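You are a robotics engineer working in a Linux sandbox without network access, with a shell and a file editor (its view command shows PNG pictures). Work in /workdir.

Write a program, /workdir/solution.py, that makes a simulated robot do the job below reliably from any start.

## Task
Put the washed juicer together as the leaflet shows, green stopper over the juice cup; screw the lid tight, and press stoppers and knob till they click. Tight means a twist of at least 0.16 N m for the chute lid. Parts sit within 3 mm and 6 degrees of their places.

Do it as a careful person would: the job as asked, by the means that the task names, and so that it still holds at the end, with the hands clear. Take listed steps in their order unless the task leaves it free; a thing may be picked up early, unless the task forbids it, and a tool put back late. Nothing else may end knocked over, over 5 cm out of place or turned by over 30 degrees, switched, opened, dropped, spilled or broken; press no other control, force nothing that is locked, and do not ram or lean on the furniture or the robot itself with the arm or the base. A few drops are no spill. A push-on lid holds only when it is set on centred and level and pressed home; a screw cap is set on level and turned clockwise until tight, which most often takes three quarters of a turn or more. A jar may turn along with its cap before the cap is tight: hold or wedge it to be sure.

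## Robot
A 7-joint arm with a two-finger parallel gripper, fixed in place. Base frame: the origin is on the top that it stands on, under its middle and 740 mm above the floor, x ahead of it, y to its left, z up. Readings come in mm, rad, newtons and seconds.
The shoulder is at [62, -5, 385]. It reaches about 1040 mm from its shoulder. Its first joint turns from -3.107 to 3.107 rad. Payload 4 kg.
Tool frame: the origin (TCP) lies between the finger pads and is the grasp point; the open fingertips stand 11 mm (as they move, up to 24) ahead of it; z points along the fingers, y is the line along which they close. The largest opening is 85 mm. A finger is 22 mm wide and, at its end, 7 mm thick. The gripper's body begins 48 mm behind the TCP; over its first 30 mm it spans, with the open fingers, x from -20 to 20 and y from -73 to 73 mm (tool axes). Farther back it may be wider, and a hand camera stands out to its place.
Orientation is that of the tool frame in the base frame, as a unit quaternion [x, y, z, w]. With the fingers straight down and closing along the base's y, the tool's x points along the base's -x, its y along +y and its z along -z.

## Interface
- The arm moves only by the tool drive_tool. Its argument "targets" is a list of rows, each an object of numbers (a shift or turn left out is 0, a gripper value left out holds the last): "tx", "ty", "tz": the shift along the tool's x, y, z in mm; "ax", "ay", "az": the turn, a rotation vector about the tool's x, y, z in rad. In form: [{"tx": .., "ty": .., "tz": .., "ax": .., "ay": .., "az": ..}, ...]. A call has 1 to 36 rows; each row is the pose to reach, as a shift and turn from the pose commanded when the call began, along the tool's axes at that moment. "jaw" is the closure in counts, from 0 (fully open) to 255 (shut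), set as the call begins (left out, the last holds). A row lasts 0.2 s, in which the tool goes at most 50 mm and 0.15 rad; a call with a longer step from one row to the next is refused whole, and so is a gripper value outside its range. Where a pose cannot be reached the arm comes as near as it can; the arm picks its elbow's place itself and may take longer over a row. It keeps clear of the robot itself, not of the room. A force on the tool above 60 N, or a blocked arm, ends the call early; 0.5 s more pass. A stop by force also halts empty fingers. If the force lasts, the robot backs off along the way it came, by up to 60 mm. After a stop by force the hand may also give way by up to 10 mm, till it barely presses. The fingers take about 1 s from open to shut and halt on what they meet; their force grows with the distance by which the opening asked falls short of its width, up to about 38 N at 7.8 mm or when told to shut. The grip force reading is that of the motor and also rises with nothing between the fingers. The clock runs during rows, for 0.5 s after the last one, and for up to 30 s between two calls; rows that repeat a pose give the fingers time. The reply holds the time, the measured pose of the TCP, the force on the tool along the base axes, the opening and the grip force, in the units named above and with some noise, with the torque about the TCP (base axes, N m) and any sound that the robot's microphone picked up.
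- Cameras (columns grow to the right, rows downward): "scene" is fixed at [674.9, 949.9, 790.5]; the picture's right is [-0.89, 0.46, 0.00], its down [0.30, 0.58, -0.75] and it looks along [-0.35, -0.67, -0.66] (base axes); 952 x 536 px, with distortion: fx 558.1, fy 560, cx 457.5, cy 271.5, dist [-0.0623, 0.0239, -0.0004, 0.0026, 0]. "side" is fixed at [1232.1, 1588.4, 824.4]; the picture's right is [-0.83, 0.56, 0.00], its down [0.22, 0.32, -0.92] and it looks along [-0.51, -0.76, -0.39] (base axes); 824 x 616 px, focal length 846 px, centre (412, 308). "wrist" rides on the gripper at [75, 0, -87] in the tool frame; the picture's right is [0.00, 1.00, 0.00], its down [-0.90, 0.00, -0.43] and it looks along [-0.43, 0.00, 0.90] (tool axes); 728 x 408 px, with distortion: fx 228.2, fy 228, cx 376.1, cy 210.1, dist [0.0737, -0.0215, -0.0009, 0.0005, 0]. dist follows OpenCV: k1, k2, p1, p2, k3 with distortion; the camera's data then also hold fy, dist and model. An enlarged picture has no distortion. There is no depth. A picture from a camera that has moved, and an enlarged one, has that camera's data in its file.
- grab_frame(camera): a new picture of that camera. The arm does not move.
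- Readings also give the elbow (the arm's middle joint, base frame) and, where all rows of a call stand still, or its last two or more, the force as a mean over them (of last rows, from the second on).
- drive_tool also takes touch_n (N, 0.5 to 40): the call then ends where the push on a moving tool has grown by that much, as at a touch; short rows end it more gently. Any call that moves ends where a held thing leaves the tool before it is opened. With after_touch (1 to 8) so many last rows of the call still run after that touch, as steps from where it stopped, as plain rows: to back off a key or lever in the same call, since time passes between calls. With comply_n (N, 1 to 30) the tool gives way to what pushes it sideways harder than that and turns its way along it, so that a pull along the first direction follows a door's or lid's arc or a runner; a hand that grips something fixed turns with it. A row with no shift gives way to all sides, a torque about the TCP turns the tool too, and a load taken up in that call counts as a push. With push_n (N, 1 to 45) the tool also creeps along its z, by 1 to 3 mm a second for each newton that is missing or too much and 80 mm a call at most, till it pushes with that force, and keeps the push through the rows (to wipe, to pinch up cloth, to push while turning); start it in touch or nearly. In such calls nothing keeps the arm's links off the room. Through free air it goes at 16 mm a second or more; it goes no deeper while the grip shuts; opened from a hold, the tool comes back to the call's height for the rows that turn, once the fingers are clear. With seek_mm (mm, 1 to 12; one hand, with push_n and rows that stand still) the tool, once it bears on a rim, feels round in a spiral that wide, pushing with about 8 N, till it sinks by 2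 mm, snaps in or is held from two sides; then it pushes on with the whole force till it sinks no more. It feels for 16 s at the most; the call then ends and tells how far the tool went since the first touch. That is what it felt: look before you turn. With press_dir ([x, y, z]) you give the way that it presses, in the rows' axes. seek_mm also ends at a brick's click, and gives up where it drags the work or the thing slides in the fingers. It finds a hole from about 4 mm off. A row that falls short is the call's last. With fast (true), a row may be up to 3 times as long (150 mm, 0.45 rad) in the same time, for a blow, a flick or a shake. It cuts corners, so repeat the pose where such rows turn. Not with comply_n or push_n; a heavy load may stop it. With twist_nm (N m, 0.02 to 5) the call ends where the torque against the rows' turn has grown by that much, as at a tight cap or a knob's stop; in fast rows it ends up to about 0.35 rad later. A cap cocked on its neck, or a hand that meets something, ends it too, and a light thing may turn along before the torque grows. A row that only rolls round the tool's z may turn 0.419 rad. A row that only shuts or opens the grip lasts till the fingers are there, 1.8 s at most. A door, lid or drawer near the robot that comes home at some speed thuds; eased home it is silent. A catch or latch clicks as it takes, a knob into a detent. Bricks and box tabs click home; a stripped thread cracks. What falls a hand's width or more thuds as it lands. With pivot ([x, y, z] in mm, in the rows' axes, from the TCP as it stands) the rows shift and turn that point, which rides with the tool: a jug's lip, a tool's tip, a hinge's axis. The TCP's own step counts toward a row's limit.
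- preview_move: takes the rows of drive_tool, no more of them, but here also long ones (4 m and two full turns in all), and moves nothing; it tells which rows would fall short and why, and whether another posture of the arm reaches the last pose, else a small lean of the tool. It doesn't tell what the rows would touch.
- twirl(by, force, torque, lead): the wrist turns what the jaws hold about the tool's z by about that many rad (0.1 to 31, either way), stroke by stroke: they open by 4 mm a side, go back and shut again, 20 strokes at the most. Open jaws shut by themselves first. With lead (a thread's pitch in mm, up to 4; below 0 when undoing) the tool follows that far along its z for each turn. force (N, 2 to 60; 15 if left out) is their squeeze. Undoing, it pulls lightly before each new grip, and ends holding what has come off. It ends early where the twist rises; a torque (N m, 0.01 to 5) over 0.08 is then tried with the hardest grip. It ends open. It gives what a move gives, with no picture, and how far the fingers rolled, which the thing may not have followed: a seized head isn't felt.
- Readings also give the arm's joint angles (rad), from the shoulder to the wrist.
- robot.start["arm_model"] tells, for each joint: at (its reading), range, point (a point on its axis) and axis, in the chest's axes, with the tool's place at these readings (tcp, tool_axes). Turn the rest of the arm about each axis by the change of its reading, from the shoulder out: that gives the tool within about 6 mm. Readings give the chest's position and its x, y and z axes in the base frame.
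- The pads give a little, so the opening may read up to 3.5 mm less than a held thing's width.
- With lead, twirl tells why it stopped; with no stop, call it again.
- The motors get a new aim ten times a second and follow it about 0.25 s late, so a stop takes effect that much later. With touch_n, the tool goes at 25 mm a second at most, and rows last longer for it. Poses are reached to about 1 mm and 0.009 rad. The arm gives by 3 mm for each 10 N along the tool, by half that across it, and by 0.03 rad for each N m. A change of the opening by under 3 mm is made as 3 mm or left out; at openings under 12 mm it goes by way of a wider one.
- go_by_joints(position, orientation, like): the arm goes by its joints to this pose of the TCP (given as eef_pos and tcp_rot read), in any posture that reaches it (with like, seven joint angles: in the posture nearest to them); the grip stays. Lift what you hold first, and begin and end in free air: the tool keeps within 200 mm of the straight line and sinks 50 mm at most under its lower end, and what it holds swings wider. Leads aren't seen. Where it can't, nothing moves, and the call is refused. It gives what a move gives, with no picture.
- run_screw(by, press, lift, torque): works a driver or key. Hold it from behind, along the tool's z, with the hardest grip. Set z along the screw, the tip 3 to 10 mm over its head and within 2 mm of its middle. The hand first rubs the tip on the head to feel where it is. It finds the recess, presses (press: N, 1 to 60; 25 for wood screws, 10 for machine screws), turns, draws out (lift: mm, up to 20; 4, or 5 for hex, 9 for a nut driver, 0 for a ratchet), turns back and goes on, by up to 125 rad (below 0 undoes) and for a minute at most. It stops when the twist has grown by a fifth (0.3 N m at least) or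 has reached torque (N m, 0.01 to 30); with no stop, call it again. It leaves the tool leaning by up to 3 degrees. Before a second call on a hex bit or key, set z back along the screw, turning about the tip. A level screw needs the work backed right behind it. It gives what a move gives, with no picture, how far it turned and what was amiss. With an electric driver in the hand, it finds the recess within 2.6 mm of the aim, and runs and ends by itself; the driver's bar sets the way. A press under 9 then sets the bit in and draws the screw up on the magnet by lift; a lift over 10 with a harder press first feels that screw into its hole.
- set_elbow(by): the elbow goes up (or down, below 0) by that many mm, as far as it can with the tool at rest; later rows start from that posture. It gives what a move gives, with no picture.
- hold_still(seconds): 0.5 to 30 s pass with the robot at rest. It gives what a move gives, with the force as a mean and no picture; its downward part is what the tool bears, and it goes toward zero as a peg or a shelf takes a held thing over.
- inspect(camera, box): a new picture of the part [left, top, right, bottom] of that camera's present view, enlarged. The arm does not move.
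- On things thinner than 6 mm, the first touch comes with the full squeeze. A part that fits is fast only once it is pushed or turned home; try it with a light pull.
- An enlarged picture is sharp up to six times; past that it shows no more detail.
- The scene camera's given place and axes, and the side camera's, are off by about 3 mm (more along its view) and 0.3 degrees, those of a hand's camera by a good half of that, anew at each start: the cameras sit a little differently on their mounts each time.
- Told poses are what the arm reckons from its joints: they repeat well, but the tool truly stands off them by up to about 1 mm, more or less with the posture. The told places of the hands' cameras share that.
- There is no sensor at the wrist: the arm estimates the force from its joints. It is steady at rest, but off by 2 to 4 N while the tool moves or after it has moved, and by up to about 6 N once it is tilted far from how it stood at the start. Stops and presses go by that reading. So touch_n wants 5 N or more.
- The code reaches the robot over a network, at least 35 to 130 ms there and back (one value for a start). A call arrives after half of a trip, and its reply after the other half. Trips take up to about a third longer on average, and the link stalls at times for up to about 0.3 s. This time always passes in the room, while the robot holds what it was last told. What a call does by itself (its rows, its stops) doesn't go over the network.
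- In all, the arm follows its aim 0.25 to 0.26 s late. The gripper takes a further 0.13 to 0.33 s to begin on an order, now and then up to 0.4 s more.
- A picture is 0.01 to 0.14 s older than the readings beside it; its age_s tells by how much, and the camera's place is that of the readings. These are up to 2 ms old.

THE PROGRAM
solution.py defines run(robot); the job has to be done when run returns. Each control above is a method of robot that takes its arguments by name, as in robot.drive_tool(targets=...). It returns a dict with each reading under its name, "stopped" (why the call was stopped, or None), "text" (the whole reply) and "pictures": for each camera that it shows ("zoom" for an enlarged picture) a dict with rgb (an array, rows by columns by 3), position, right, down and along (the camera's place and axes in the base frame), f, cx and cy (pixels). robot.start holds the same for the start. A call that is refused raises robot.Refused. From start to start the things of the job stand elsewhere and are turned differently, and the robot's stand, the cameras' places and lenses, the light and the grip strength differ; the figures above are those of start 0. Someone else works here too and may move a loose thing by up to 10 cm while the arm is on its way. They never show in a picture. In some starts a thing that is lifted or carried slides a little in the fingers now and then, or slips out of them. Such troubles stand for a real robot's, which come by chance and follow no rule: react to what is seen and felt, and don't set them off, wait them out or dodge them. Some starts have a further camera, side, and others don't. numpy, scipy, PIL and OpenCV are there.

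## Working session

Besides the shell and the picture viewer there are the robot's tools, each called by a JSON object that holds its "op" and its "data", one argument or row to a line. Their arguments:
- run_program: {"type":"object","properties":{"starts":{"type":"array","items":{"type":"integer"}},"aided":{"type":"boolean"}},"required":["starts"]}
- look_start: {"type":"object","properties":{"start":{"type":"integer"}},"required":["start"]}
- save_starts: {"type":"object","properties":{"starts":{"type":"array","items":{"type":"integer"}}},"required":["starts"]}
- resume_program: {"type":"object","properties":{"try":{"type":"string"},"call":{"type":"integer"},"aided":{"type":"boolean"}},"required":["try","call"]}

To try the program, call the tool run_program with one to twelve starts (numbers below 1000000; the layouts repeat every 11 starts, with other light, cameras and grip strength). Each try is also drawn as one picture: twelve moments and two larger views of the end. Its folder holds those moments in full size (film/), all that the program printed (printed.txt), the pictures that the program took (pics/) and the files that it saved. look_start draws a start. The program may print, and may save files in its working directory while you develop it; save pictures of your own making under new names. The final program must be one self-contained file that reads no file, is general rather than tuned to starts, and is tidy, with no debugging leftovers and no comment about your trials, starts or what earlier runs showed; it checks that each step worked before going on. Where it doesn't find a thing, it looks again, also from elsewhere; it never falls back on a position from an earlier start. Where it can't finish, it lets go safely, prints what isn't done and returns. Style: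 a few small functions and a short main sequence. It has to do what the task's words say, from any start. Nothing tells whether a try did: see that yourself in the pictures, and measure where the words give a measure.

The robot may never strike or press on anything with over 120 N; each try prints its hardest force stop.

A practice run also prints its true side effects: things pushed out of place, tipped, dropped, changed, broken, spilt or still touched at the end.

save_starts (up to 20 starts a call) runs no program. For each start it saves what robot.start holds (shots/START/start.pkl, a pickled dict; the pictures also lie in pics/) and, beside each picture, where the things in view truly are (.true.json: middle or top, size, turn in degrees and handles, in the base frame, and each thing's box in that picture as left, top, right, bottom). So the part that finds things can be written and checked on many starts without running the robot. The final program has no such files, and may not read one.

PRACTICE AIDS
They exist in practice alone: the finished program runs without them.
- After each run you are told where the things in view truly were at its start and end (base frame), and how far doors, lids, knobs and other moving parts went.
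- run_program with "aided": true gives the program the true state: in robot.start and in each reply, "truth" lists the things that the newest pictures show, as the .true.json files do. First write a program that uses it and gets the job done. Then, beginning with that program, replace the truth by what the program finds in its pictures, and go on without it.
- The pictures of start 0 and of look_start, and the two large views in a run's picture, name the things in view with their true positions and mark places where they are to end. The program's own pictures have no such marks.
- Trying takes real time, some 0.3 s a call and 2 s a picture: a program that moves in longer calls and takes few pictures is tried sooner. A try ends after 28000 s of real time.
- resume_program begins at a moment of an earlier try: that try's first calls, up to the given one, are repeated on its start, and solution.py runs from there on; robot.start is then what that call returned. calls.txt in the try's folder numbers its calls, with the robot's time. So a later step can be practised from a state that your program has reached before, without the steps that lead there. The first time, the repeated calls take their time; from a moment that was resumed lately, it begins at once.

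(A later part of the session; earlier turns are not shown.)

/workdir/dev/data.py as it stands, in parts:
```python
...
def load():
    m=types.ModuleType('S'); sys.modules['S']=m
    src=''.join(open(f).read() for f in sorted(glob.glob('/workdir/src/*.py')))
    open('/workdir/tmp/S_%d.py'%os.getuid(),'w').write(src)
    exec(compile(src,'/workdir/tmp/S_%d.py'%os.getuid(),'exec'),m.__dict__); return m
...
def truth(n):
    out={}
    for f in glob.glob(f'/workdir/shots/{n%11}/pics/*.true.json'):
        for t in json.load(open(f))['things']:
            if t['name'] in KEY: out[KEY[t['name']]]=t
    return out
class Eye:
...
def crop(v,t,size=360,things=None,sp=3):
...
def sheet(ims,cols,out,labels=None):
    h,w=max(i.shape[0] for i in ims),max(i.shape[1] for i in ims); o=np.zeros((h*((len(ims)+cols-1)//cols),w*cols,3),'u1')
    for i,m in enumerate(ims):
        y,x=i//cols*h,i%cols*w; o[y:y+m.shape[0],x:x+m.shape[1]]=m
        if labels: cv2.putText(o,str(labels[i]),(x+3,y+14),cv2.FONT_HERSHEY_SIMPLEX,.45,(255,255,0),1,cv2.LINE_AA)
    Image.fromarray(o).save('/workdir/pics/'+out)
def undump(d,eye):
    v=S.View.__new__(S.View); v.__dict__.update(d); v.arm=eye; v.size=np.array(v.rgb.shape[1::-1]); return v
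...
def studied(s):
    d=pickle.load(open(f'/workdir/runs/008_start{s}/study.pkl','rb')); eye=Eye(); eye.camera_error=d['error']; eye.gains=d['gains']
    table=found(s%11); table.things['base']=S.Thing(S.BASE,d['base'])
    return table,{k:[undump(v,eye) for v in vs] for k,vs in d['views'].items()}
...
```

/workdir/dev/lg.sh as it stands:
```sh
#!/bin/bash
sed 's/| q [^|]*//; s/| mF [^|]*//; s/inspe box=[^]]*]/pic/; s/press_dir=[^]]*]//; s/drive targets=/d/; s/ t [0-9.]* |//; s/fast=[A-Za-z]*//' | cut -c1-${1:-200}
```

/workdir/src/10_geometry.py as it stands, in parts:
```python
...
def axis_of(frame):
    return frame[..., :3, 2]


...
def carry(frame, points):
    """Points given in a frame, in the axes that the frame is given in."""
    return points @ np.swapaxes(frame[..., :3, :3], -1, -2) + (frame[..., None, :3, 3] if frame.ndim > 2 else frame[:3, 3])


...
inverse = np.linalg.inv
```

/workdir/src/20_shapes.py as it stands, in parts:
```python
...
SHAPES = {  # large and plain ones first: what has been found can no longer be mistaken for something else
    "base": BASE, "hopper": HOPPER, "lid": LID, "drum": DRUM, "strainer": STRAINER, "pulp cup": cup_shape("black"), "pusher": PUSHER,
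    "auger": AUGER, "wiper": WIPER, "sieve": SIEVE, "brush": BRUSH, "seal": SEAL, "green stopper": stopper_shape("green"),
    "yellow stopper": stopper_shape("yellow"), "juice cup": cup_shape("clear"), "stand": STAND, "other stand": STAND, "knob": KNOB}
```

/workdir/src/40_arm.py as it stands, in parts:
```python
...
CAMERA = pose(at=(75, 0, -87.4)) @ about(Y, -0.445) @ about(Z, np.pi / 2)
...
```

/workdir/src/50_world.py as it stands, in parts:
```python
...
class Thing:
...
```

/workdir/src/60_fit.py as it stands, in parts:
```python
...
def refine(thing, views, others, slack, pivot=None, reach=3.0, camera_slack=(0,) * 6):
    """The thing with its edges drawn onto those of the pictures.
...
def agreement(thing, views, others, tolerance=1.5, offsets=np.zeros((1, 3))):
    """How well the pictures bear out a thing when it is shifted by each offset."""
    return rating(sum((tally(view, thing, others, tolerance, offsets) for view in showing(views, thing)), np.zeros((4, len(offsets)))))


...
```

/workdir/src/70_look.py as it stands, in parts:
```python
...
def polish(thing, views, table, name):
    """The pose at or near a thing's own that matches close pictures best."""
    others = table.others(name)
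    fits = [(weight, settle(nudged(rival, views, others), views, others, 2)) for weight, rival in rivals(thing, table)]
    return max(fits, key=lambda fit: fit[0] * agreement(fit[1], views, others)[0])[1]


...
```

```bash
cd /workdir; grep -B3 -A3 '^sought seal' runs/015_start17/log.txt | dev/lg.sh 230;  grep -B4 -A2 '^sought wiper\|^sought strainer' runs/015_start18/log.txt | dev/lg.sh 230; grep -B3 '^down' runs/015_start16/log.txt | head -24 | dev/lg.sh 130
```

```text
#88 d12 touch_n=7 p [423.6, -73.1, 176.4] | F [1.6, 2.1, -0.2] | T [-0.04, -0.12, 0.08] | w 22.8 | gf 19.3 | stopped in row 9 TOUCH | 
down seal entry 36.0 off [ 0.89  1.23 15.7 ]
#89 d4 push_n=8 seek_mm=4  p [425.2, -73.1, 159.5] | F [-3.4, 9.7, 7.7] | T [0.25, 0.06, 0.06] | w 22.8 | gf 18.9 | the tool went since the first touch [1.3, 0.0, -0.7] | 
sought seal off [ 2.49  1.23 -1.2 ]
#90 d1 jaw=155 p [425.1, -73.0, 159.6] | F [-0.4, -0.2, -0.5] | T [0.09, 0.04, 0.04] | w 33.2 | gf 0.0 | 
#91 d4 p [427.3, -77.9, 217.7] | F [-0.1, -0.7, -1.5] | T [0.2, -0.04, 0.24] | w 33.2 | gf 0.0 | 
#92 previ targets=28 every row is in reach 
#152 d2 p [395.1, -45.4, 268.5] | F [2.2, -1.5, -1.2] | T [0.21, 0.22, -0.12] | w 7.9 | gf 43.3 | 
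#153 d17 touch_n=7 p [395.1, -43.9, 257.5] | F [2.0, 0.6, -1.3] | T [0.09, 0.28, 0.0] | w 7.9 | gf 43.9 | stopped in row 6 TOUCH | 
down wiper entry 54.0 off [-0.38  1.39 46.5 ]
#154 d4 push_n=8 seek_mm=4  p [392.3, -42.3, 211.3] | F [1.1, 0.3, -0.2] | T [-0.14, 0.27, -0.1] | w 7.9 | gf 43.3 | the tool went since the first touch [-2.7, 2.3, -45.6] | stopped in row 4 it sank and bears again, or is held fro
sought wiper off [-3.18  2.99  0.3 ]
#155 d1 jaw=201 p [392.8, -42.5, 211.2] | F [0.4, -0.9, 0.4] | T [-0.01, 0.03, -0.14] | w 17.6 | gf 0.1 | 
#156 d4 p [392.3, -40.8, 271.2] | F [1.9, -1.0, -2.4] | T [0.06, 0.18, -0.03] | w 17.6 | gf 0.0 | 
--
#187 d2 p [424.6, -76.2, 286.0] | F [1.2, 1.4, -1.0] | T [-0.34, 0.14, -0.09] | w 77.7 | gf 42.6 | 
#188 d20 touch_n=7 p [424.6, -75.7, 227.5] | F [1.6, 1.0, -2.2] | T [0.1, 0.12, 0.03] | w 77.7 | gf 42.2 | stopped in row 17 TOUCH | 
down strainer entry 68.0 off [-0.3   0.36 13.3 ]
#189 d4 push_n=8 seek_mm=4  p [418.2, -72.9, 215.6] | F [8.9, -7.6, 4.1] | T [-0.23, -0.35, 0.06] | w 77.2 | gf 43.2 | the tool went since the first touch [-6.5, 3.0, 1.2] | 
sought strainer off [-6.7   3.16  1.4 ]
#190 d1 jaw=0 p [418.4, -73.1, 215.5] | F [0.3, -1.2, -0.3] | T [0.12, 0.01, -0.02] | w 85.1 | gf 0.0 | 
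#191 d4 p [411.3, -69.1, 271.0] | F [-0.2, -0.7, -3.9] | T [0.06, -0.14, -0.07] | w 85.1 | gf 0.2 | 
#44 d2 p [399.3, 133.1, 193.6] | F [-1.4, 1.2, 0.3] | T [-0.21, -0.15, -0.01] | w 3.5 | gf 37.2 | 
#45 d2 p [399.9, 133.9, 194.2] | F [-3.3, 1.6, -2.0] | T [-0.21, -0.43, 0.01] | w 3.5 | gf 37.2 | 
#46 d7 touch_n=7 p [400.3, 133.8, 176.5] | F [-0.7, 1.9, 1.2] | T [-0.21, -0.05, 0.12] | w 3.5 | gf 36.9 | stopped in row 7 TOUCH 
down drum entry 14.0 off [ 0.73  0.03 -0.4 ]
--
#82 d2 p [351.9, 147.1, 200.0] | F [-0.4, 1.6, 1.8] | T [-0.22, 0.19, 0.03] | w 21.6 | gf 17.5 | 
#83 d2 p [352.0, 147.1, 200.0] | F [-0.3, 1.4, 1.2] | T [-0.24, 0.18, -0.01] | w 21.6 | gf 17.1 | 
#84 d12 touch_n=7 p [351.3, 147.5, 159.8] | F [-2.4, 1.7, 2.7] | T [-0.36, -0.33, -0.02] | w 23.2 | gf 24.1 | stopped in row 12 TO
down seal entry 36.0 off [-0.22  0.43 -0.9 ]
--
kept load_03
#119 d2 p [309.5, 146.4, 267.0] | F [-0.9, 1.5, 2.4] | T [-0.47, 0.15, 0.16] | w 7.7 | gf 41.2 | 
#120 d17 touch_n=7 p [310.0, 146.0, 210.6] | F [-0.5, 2.9, 2.5] | T [-0.35, 0.15, 0.14] | w 7.7 | gf 40.4 | stopped in row 17 TOUC
down wiper entry 54.0 off [ 0.57 -0.34  0.4 ]
--
#155 d2 p [352.4, 146.6, 286.1] | F [-3.0, 2.6, 1.1] | T [-0.64, -0.41, 0.17] | w 78.1 | gf 39.9 | 
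#156 d2 p [352.7, 146.4, 284.8] | F [-3.7, 2.9, 1.5] | T [-0.71, -0.52, 0.13] | w 78.1 | gf 39.7 | 
#157 d20 touch_n=7 p [352.6, 146.6, 214.4] | F [-2.8, 1.3, 0.9] | T [-0.17, -0.32, 0.05] | w 78.1 | gf 40.3 | stopped in row 20 TO
down strainer entry 68.0 off [0.28 0.08 0.2 ]
--
#188 d2 p [352.2, 146.6, 286.8] | F [-1.2, 1.2, -1.2] | T [-0.33, 0.0, 0.13] | w 17.9 | gf 40.8 | 
#189 d2 p [351.1, 146.1, 287.7] | F [-1.8, 2.1, 0.0] | T [-0.29, -0.15, 0.25] | w 17.9 | gf 40.9 | 
#190 d18 touch_n=7 p [351.4, 146.8, 223.2] | F [-1.5, 1.5, 1.6] | T [-0.38, -0.11, -0.05] | w 17.9 | gf 40.4 | stopped in row 18 T
down auger entry 60.0 off [-0.    0.34 -1.  ]
```

```bash
cd /workdir/dev; export OMP_NUM_THREADS=1 OPENBLAS_NUM_THREADS=1; cat > q2.py <<'EOF'
from data import *
from S import *
for s in (12,13,14,16,17,18):
    out=[];seen=set()
    for f in sorted(glob.glob(f'/workdir/runs/015_start{s}/load_*.pkl')):
        d=pickle.load(open(f,'rb')); eye=Eye(); eye.camera_error=d['error']; eye.gains=d['gains']
        if d['name']=='lid' and 'lid' in seen: break
        seen.add(d['name'])
        v=undump(d['first'],eye); tool=v.told@inverse(CAMERA); t=Thing(SHAPES[d['name']],tool@d['load'])
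        u=refine(t,[v],[],(0,0,0.02,2,2,0),reach=2)
        out.append(f"{d['name'][:4]} {(carry(inverse(tool),u.middle)-carry(inverse(tool),t.middle)).round(1)} {agreement(u,[v],[],1)[0]:.2f}")
    print(s,' | '.join(out))
EOF
timeout 300 python3 q2.py
```

```text
12 yell [-0.6 -0.1 -0.1] 0.39 | yell [-0.6 -0.2 -0.1] 0.38 | yell [-0.6 -0.  -0.1] 0.40 | yell [-0.8 -0.2 -0.2] 0.39 | yell [-0.4  0.1 -0.1] 0.38 | yell [-0.9 -0.2 -0.2] 0.39 | yell [0.  0.3 0. ] 0.36 | yell [-0.7 -0.3 -0.1] 0.38
13 yell [ 0.1 -0.2 -0.1] 0.48
14 drum [ 1.5 -0.4 -0.3] 0.50 | seal [-0.1 -0.3  0. ] 0.45 | wipe [-0.3 -0.5 -0. ] 0.56 | stra [-0.1 -0.2 -0. ] 0.69 | auge [ 1.2 -0.6  0.2] 0.45 | lid [ 0.4 -0.3  0. ] 0.61
16 drum [-0.2 -0.4  0. ] 0.59 | seal [ 0.6  0.6 -0. ] 0.40 | wipe [-0.2 -0.4 -0. ] 0.59 | stra [ 0.4 -0.1  0. ] 0.66 | auge [-0.   0.4 -0. ] 0.52 | lid [-0.4  0.7 -0. ] 0.62
17 drum [-0.6 -0.3 -0. ] 0.44 | seal [ 0.6 -0.1 -0. ] 0.37 | wipe [-0.6 -1.4  0. ] 0.53 | stra [ 0.2  0.  -0. ] 0.64 | auge [0.8 0.  0. ] 0.39 | lid [0.4 0.3 0. ] 0.63
18 drum [ 0.6 -0.6 -0.1] 0.56 | seal [ 0.4  0.1 -0.2] 0.24 | seal [ 0.2 -0.1 -0. ] 0.43 | wipe [ 0.8  0.  -0. ] 0.62 | stra [ 0.2 -0.1  0. ] 0.70 | auge [-0.3  0.3 -0. ] 0.51 | lid [-0.5  0.2  0. ] 0.64
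```

```bash
cd /workdir/dev; export OMP_NUM_THREADS=1 OPENBLAS_NUM_THREADS=1; cat > q3.py <<'EOF'
from data import *
from S import *
ims=[]
for s in (22,29,24):
    table,V=studied(s); t=table.things['knob']
    t=polish(t,V['knob'],table,'knob'); print(s,truth(s)['knob'],t.middle,axis_of(t.frame))
    for v in V['knob']: ims+= [crop(v,t,380,[]),crop(v,t,380)]
sheet(ims,4,'a.png')
EOF
timeout 300 python3 q3.py
```

```text
22 {'name': 'speed knob', 'centre': [552.0, -45.0, 13.0], 'size': [25.0, 25.0, 19.0], 'yaw': 96.0, 'tilt': 90, 'foot_top_z': [-5.0, 30.0], 'box': [293, 249, 305, 262]} [547.87 -46.51  12.76] [-1.   -0.05 -0.  ]
29 {'name': 'speed knob', 'centre': [539.0, -302.0, 15.0], 'size': [25.0, 25.0, 19.0], 'yaw': 87.0, 'tilt': 35, 'foot_top_z': [-3.0, 33.0], 'box': [320, 301, 338, 319]} [ 538.72 -302.     15.12] [ 0.42 -0.39  0.82]
24 {'name': 'speed knob', 'centre': [513.0, 43.0, 22.0], 'size': [25.0, 25.0, 19.0], 'yaw': -56.0, 'tilt': 0, 'foot_top_z': [12.0, 31.0], 'box': [353, 270, 365, 283]} [512.7   43.03  21.55] [0. 0. 1.]
```

View /workdir/pics/a.png

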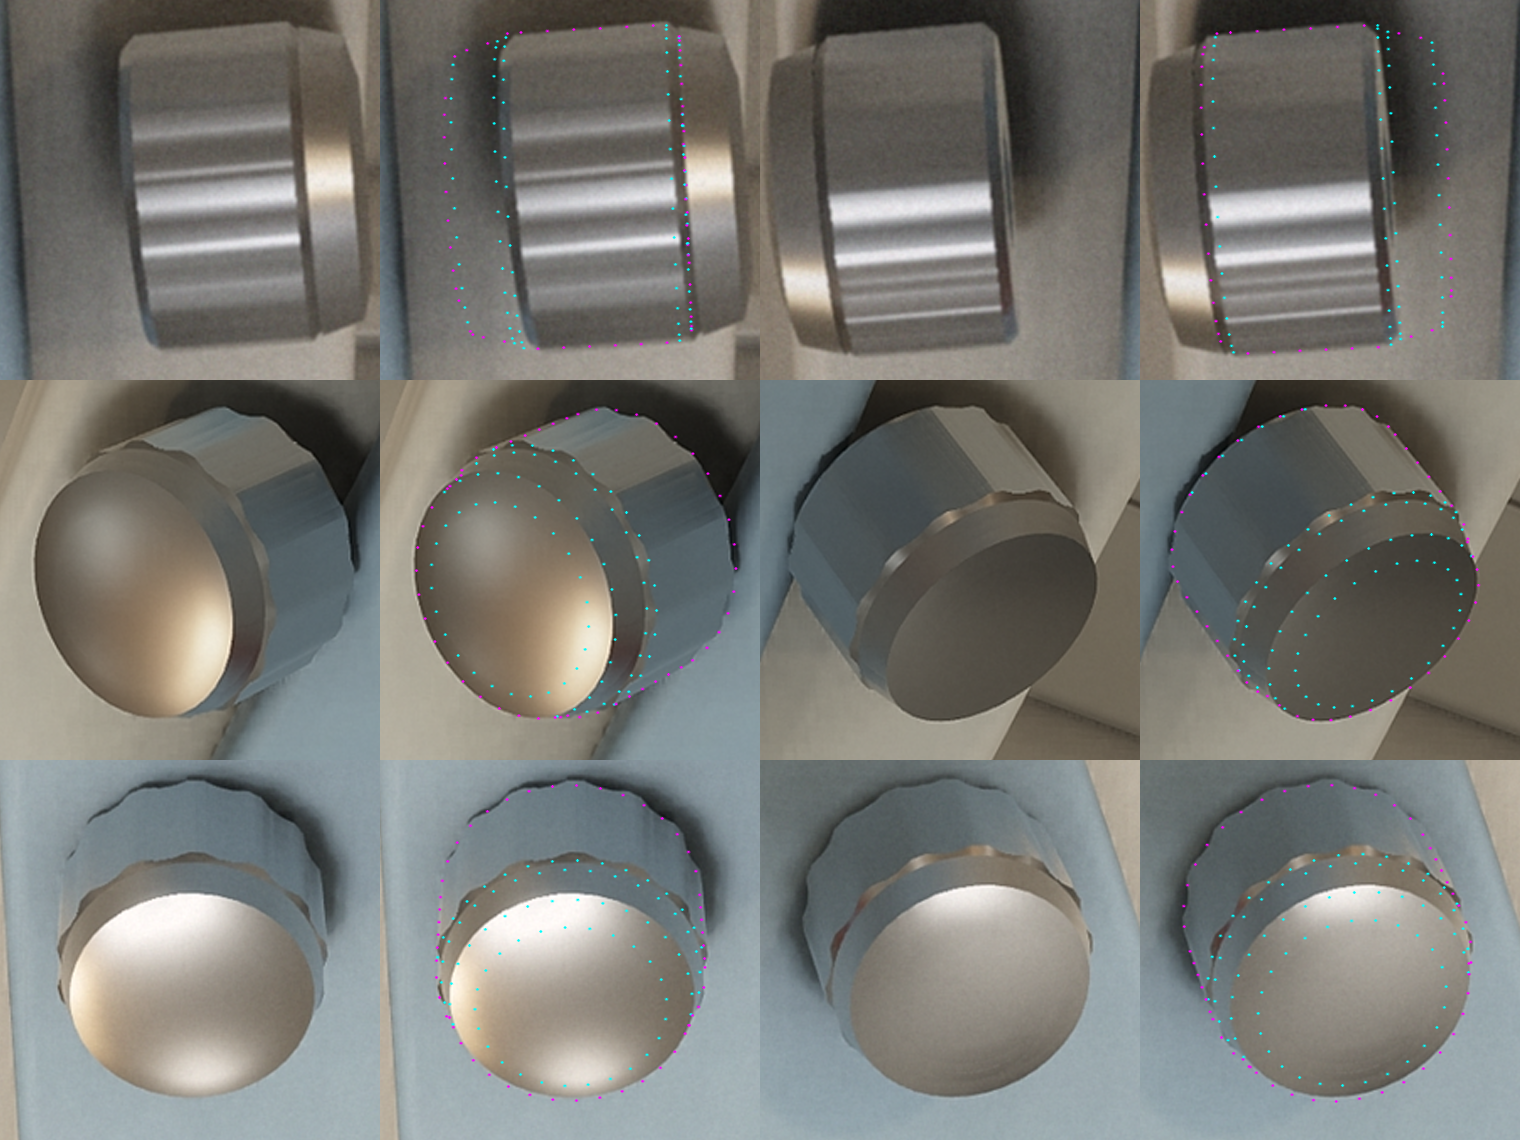

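```bash
cd /workdir; wc -l src/*.py dev/*.py; cat dev/build.sh; cat src/10_geometry.py src/20_shapes.py
```

```text
    81 src/10_geometry.py
   189 src/20_shapes.py
   140 src/30_vision.py
   201 src/40_arm.py
   166 src/50_world.py
   159 src/60_fit.py
   146 src/70_look.py
   136 src/75_grasp.py
   176 src/80_handle.py
    65 dev/data.py
    22 dev/fake.py
    80 dev/lib0.py
    52 dev/meas.py
    16 dev/mont.py
    21 dev/p1.py
    22 dev/p2.py
    30 dev/p3.py
    11 dev/p4.py
    16 dev/p5.py
    28 dev/p6.py
    15 dev/p7.py
     7 dev/p8.py
    10 dev/pick.py
    14 dev/prof.py
     9 dev/prof1.py
     6 dev/prof2.py
     5 dev/q1.py
    12 dev/q2.py
     8 dev/q3.py
     7 dev/t_all.py
    14 dev/t_cached.py
    11 dev/t_prev.py
     9 dev/t_study.py
    22 dev/t_survey.py
    18 dev/t_x.py
    48 dev/tail_log.py
  1972 total
#!/bin/bash
cd /workdir; if [ -n "$1" ]; then cat src/*.py dev/tail_log.py "$@" > solution.py; else cat src/*.py | grep -v '#dev$' > solution.py; fi
python3 -c "import ast;ast.parse(open('solution.py').read())"
"""Puts the slow juicer together in the order of its leaflet. Lengths are in mm, angles in rad."""
import re
from dataclasses import dataclass, field
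from functools import cache, cached_property, reduce

import cv2
import numpy as np
from scipy import ndimage
from scipy.optimize import least_squares
from scipy.spatial.transform import Rotation

# ---------------------------------------------------------------- poses (4 x 4 matrices, single or stacked)

X, Y, Z = np.eye(3)


class Trouble(Exception):
    """A step did not work out."""


def pose(turn=(0, 0, 0), at=(0, 0, 0)):
    """The pose with this rotation vector and place."""
    turn, at = np.broadcast_arrays(np.asarray(turn, float), np.asarray(at, float))
    result = np.zeros(turn.shape[:-1] + (4, 4))
    result[..., :3, :3] = Rotation.from_rotvec(turn.reshape(-1, 3).copy()).as_matrix().reshape(turn.shape + (3,))
    result[..., :3, 3], result[..., 3, 3] = at, 1
    return result


def about(axis, angle):
    return pose(np.multiply.outer(angle, axis))


def shift(offset):
    return pose(at=offset)


def place_of(frame):
    return frame[..., :3, 3]


def axis_of(frame):
    return frame[..., :3, 2]


def turn_of(frame):
    return Rotation.from_matrix(frame[..., :3, :3]).as_rotvec()


def carry(frame, points):
    """Points given in a frame, in the axes that the frame is given in."""
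    return points @ np.swapaxes(frame[..., :3, :3], -1, -2) + (frame[..., None, :3, 3] if frame.ndim > 2 else frame[:3, 3])


def length(vectors):
    return np.sqrt(np.einsum("...i,...i", vectors, vectors))


def unit(vectors):
    return vectors / np.maximum(length(vectors), 1e-9)[..., None]


def angle_between(a, b):
    return np.arccos(np.clip(np.sum(a * b, -1), -1, 1))


def combinations(*values):
    return [grid.ravel() for grid in np.meshgrid(*values, indexing="ij")]


def full_turn(count):
    return np.arange(count) * 2 * np.pi / count


def box_distance(points, low, high):
    outside = np.maximum(np.subtract(low, points), np.subtract(points, high))
    return length(np.maximum(outside, 0)) + np.minimum(reduce(np.maximum, np.moveaxis(outside, -1, 0)), 0)


inverse = np.linalg.inv


# ---------------------------------------------------------------- shapes

class Lathe:
    """A solid of revolution. Its outline runs out along the bottom and up the outside, as (radius, height) corners.

    A word among the corners names the colour of the faces from there on."""

    def __init__(self, *outline, at=(0, 0)):
        corners, self.colours, colour = [], [], None
        for entry in outline:
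            if isinstance(entry, str):
                colour = entry
            else:
                self.colours += [colour] if corners else []
                corners.append(entry)
        self.colours.append(colour)
        self.start = np.array(corners, float)
        self.step = np.roll(self.start, -1, 0) - self.start
        self.normal = unit(self.step[:, ::-1] * [1, -1])
        self.at = np.array([*at, 0.0])
        self.radius, self.top = self.start.max(0)
        self.corners = self.points(np.repeat(self.start, 24, 0), np.tile(full_turn(24), len(self.start)))

    @cached_property
    def depth_map(self):
        """Signed distance to the surface over radius and height, in half millimetres, with 80 mm around it."""
        filled = np.zeros((int(2 * self.top) + 321, int(2 * self.radius) + 161), np.uint8)
        cv2.fillPoly(filled, [np.round((self.start + [0, 80]) * 2).astype(np.int32)], 1)
        return (ndimage.distance_transform_edt(1 - filled) - ndimage.distance_transform_edt(filled)) / 2

    def distance(self, points):
        x, y, z = np.moveaxis(points - self.at, -1, 0)
        rows, columns = self.depth_map.shape
        return self.depth_map[np.clip(2 * z + 160.5, 0, rows - 1).astype(int), np.minimum(2 * np.hypot(x, y) + 0.5, columns - 1).astype(int)]

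    def points(self, outline, angles):
        """The points at these places of the outline and these angles round the axis."""
        return np.c_[outline[:, 0] * np.cos(angles), outline[:, 0] * np.sin(angles), outline[:, 1]] + self.at

    def hides(self, points, eye):
        """Which points the solid hides from an eye."""
        origin, ray = points - self.at, unit(eye - points)
        rise = np.where(abs(self.step[:, 1]) < 0.01, 0.01, self.step[:, 1])
        slope = self.step[:, 0] / rise
        reach, growth = self.start[:, 0] + slope * (origin[:, 2:] - self.start[:, 1]), slope * ray[:, 2:]
        a = np.sum(ray[:, :2] ** 2, 1)[:, None] - growth ** 2 + 1e-12
        b = np.sum(ray[:, :2] * origin[:, :2], 1)[:, None] - reach * growth
        square = b ** 2 - a * (np.sum(origin[:, :2] ** 2, 1)[:, None] - reach ** 2)
        root = np.sqrt(np.maximum(square, 0))
        runs = np.stack([root - b, -root - b]) / a
        share = (origin[:, 2:] + runs * ray[:, 2:] - self.start[:, 1]) / rise
        return np.any((square > 0) & (runs > 0.5) & (share >= 0) & (share <= 1), (0, 2))

    def rims(self, eye, spacing):
        """Points, tangents and weights along the circles at the corners. Mere creases count less than outlines."""
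        counts = np.where(self.start[:, 0] > 0, np.ceil(2 * np.pi * self.start[:, 0] / spacing), 0).astype(int)
        corner = np.repeat(np.arange(len(counts)), counts)
        angles = np.concatenate([full_turn(count) for count in counts if count])
        points = self.points(self.start[corner], angles)
        faces_eye = [np.sum((self.points(self.normal[face], angles) - self.at) * (eye - points), 1) > 0 for face in (corner - 1, corner)]
        painted = np.array(self.colours) != np.roll(self.colours, 1)
        bend = 1 - np.sum(self.normal * np.roll(self.normal, 1, 0), 1)
        weights = np.where((faces_eye[0] != faces_eye[1]) | painted[corner], 1.0, 0.4 * np.minimum(bend[corner], 1))
        front = faces_eye[0] | faces_eye[1]
        return points[front], np.c_[-np.sin(angles), np.cos(angles), 0 * angles][front], weights[front]

    def limbs(self, eye, spacing):
        """Points, tangents and weights along the lines where the outer faces turn away from an eye."""
        x, y, z = eye - self.at
        cosine = (self.start[:, 0] + self.step[:, 0] / np.maximum(self.step[:, 1], 1e-6) * (z - self.start[:, 1])) / (np.hypot(x, y) + 1e-6)
        counts = np.where((self.step[:, 1] > 2) & (abs(cosine) < 1), np.ceil(length(self.step) / spacing), 0).astype(int)
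        face = np.tile(np.repeat(np.arange(len(counts)), counts), 2)
        shares = np.tile(np.concatenate([(np.arange(count) + 0.5) / max(count, 1) for count in counts]), 2)
        angles = np.arctan2(y, x) + np.arccos(cosine[face]) * np.repeat([1, -1], counts.sum())
        points = self.points(self.start[face] + shares[:, None] * self.step[face] + 0.03 * self.normal[face], angles)
        return points, unit(self.points(self.step[face], angles) - self.at), np.ones(len(face))

    def skin(self, spacing):
        """Points spread evenly over the surface, their normals and their colours."""
        areas = 2 * np.pi * (self.start[:, 0] + self.step[:, 0] / 2) * length(self.step)
        edges = np.r_[0, np.cumsum(areas)]
        marks = np.arange(spacing ** 2 / 2, edges[-1], spacing ** 2)
        face = np.searchsorted(edges, marks) - 1
        angles = np.arange(len(face)) * np.pi * (3 - np.sqrt(5))
        outline = self.start[face] + ((marks - edges[face]) / areas[face])[:, None] * self.step[face]
        return self.points(outline + 0.03 * self.normal[face], angles), self.points(self.normal[face], angles) - self.at, np.array(self.colours)[face]


class Box:
    def __init__(self, low, high):
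        self.low, self.high, self.corners = low, high, np.transpose(combinations(*zip(low, high)))

    def distance(self, points):
        return box_distance(points, self.low, self.high)


class Shape:
    """Lathes that stand side by side on one frame; bulk holds further solids that only count as obstacles."""

    def __init__(self, *lathes, bulk=()):
        self.lathes, self.solids = lathes, (*lathes, *bulk)
        self.round = not any(lathe.at.any() for lathe in lathes[1:])
        self.radius, self.height = lathes[0].radius, max(lathe.top for lathe in lathes)
        self.corners = np.vstack([solid.corners for solid in self.solids])
        self.middle = lathes[0].at + Z * self.height / 2
        self.size = length(self.corners - self.middle).max()

    @cached_property
    def colour(self):
        """The most vivid of its colours."""
        return max(self.lathes[0].colours, key=lambda colour: np.hypot(*COLOURS[colour][0][:2]))

    @cached_property
    def core(self):
        """The part of the shape that is the same all round."""
        return self if self.round else Shape(self.lathes[0])

    def distance(self, points):
        return np.min([solid.distance(points) for solid in self.solids], 0)

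    def hides(self, points, eye):
        return np.any([lathe.hides(points, eye) for lathe in self.lathes], 0)

    def edges(self, eye):
        """The points, tangents and weights of the edges that an eye sees, all in the shape's own frame."""
        pieces = [kind(eye, np.sqrt(self.size) * 0.6) for lathe in self.lathes for kind in (lathe.rims, lathe.limbs)]
        points, tangents, weights = (np.concatenate(column) for column in zip(*pieces))
        seen = ~self.hides(points, eye)
        return points[seen], tangents[seen], weights[seen]

    @cached_property
    def skin(self):
        return [np.concatenate(column) for column in zip(*(lathe.skin(np.sqrt(self.radius * self.height) / 4) for lathe in self.lathes))]

    def patches(self, eye):
        """The points of the surface that an eye sees well, and their colours."""
        points, normals, colours = self.skin
        facing = np.sum(normals * unit(eye - points), 1) > 0.3
        points, colours = points[facing], colours[facing]
        seen = ~self.hides(points, eye)
        return points[seen], colours[seen]


def cup_shape(colour):
    return Shape(Lathe(colour, (0, 0), (27, 0), (28, 1), (29.7, 85), (27.7, 85), (26, 3), (0, 3)))


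def stopper_shape(colour):
    return Shape(Lathe(colour, (0, 0), (3.5, 0), (5, 1.5), (5, 12.5), (7, 12.5), (9, 14.5), (9, 25), (7, 27), (0, 27)))


def socket(colour, x):
    return Lathe(colour, (5.1, 22), (9.5, 22), (9.5, 34), (6.8, 34), (5.1, 32.5), at=(x, 0))


def cup_ring(x):
    return Lathe("grey", (28.8, 8), (32.4, 8), (32.4, 12.2), (30.2, 12.2), (28.8, 10.2), at=(x, 0))


BASE = Shape(Lathe("red", (0, 8), (61, 8), (57.3, 110), "black", (57.1, 115.7), "grey", (57.1, 126.5), (54.7, 126.5), (52.7, 123.5),
                   (52.7, 115.7), "black", (5, 115.7), "metal", (5, 146), (2.8, 152), (0, 152)),
             cup_ring(100), cup_ring(-100),
             Lathe("grey", (10.6, 8), (14, 8), (14, 35.7), (12, 35.7), (10.6, 33.8), at=(-122, 55)),
             Lathe("metal", (0, 8), (4.3, 8), (4.3, 21), (2.9, 23.8), (0, 23.8), at=(122, 55)),
             bulk=[Box((-145, -75, 0), (145, 75, 8))])
STAND = Shape(Lathe("white", (5.5, 0), (10, 0), (10, 10), (7, 10), (5.5, 8.5)))
KNOB = Shape(Lathe("metal", (0, 15), (4.3, 15), (4.3, 1.5), (5.8, 0), (11.9, 0), (12.8, 1), (12.8, 14), (12.3, 14.8), (11.4, 18.3), (9, 19.1), (0, 19.1)))
BRUSH = Shape(Lathe("white", (0, 0), (8.5, 0), (10, 1.5), (10, 50), (5, 68), "green", (8, 68), (8, 96), (0, 96)))
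SIEVE = Shape(Lathe("metal", (0, 0), (21, 0), (21, 2.5), (25.7, 20), "green", (29.8, 20), (29.8, 30), (23.8, 30), (22.9, 29), (22.9, 20),
                    "metal", (18.5, 2), (0, 2)))
DRUM = Shape(Lathe("smoke", (12.2, 0), (51.8, 0), (51.8, 55), (48.9, 55), (48.9, 3), (12.2, 3)), socket("green", 81), socket("yellow", -81),
             bulk=[Box((50, -18, 2), (94, 18, 22)), Box((-94, -18, 2), (-50, 18, 22))])
SEAL = Shape(Lathe("orange", (7.3, 0), (10.2, 0), (11.7, 1.5), (11.7, 18.5), (10.2, 20), (7.3, 20), (5.7, 18.4), (5.7, 1.6)))
WIPER = Shape(Lathe("grey", (39.8, 53), (46.4, 53), (46.4, 64.8), (45.1, 66), (41.5, 66), (39.8, 64.3)),
              Lathe("grey", (39.5, 0), (47.5, 0), (47.5, 7.8), (46.2, 9), (41.4, 9), (39.5, 7.2)),
              bulk=[Lathe((40, 9), (47.5, 9), (47.5, 52), (40, 52))])
STRAINER = Shape(Lathe("black", (12.7, 0), (37.5, 0), (37.5, 3), "metal", (38, 4), (38, 70), "black", (38.7, 70), (38.7, 79), (36.3, 79),
                       (34.6, 77), (35.8, 3), (12.7, 3)))
AUGER = Shape(Lathe("brown", (0, 20), (7, 20), (7, 0), (29, 0), (32.7, 4), (28, 21), (9.5, 52), (8.9, 53), (8.9, 70.3), (7, 72), (0, 72)))
LID = Shape(Lathe("black", (52.3, 0), (55.5, 0), (55.5, 13), "smoke", (54.3, 13), (54.3, 45), (22.3, 45), (22.3, 85), (20, 85), (20, 112),
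                  (17, 112), (17, 42), (52.3, 42)))
HOPPER = Shape(Lathe("red", (20.6, 0), (23.5, 0), (23.5, 17), (47.8, 40), (43.3, 40), (20.6, 18.3)))
PUSHER = Shape(Lathe("black", (0, 0), (13.8, 0), (16, 2.2), (16, 56), (20, 56), (20, 91.5), (17.5, 94), (0, 94)))

SHAPES = {  # large and plain ones first: what has been found can no longer be mistaken for something else
    "base": BASE, "hopper": HOPPER, "lid": LID, "drum": DRUM, "strainer": STRAINER, "pulp cup": cup_shape("black"), "pusher": PUSHER,
    "auger": AUGER, "wiper": WIPER, "sieve": SIEVE, "brush": BRUSH, "seal": SEAL, "green stopper": stopper_shape("green"),
    "yellow stopper": stopper_shape("yellow"), "juice cup": cup_shape("clear"), "stand": STAND, "other stand": STAND, "knob": KNOB}
```

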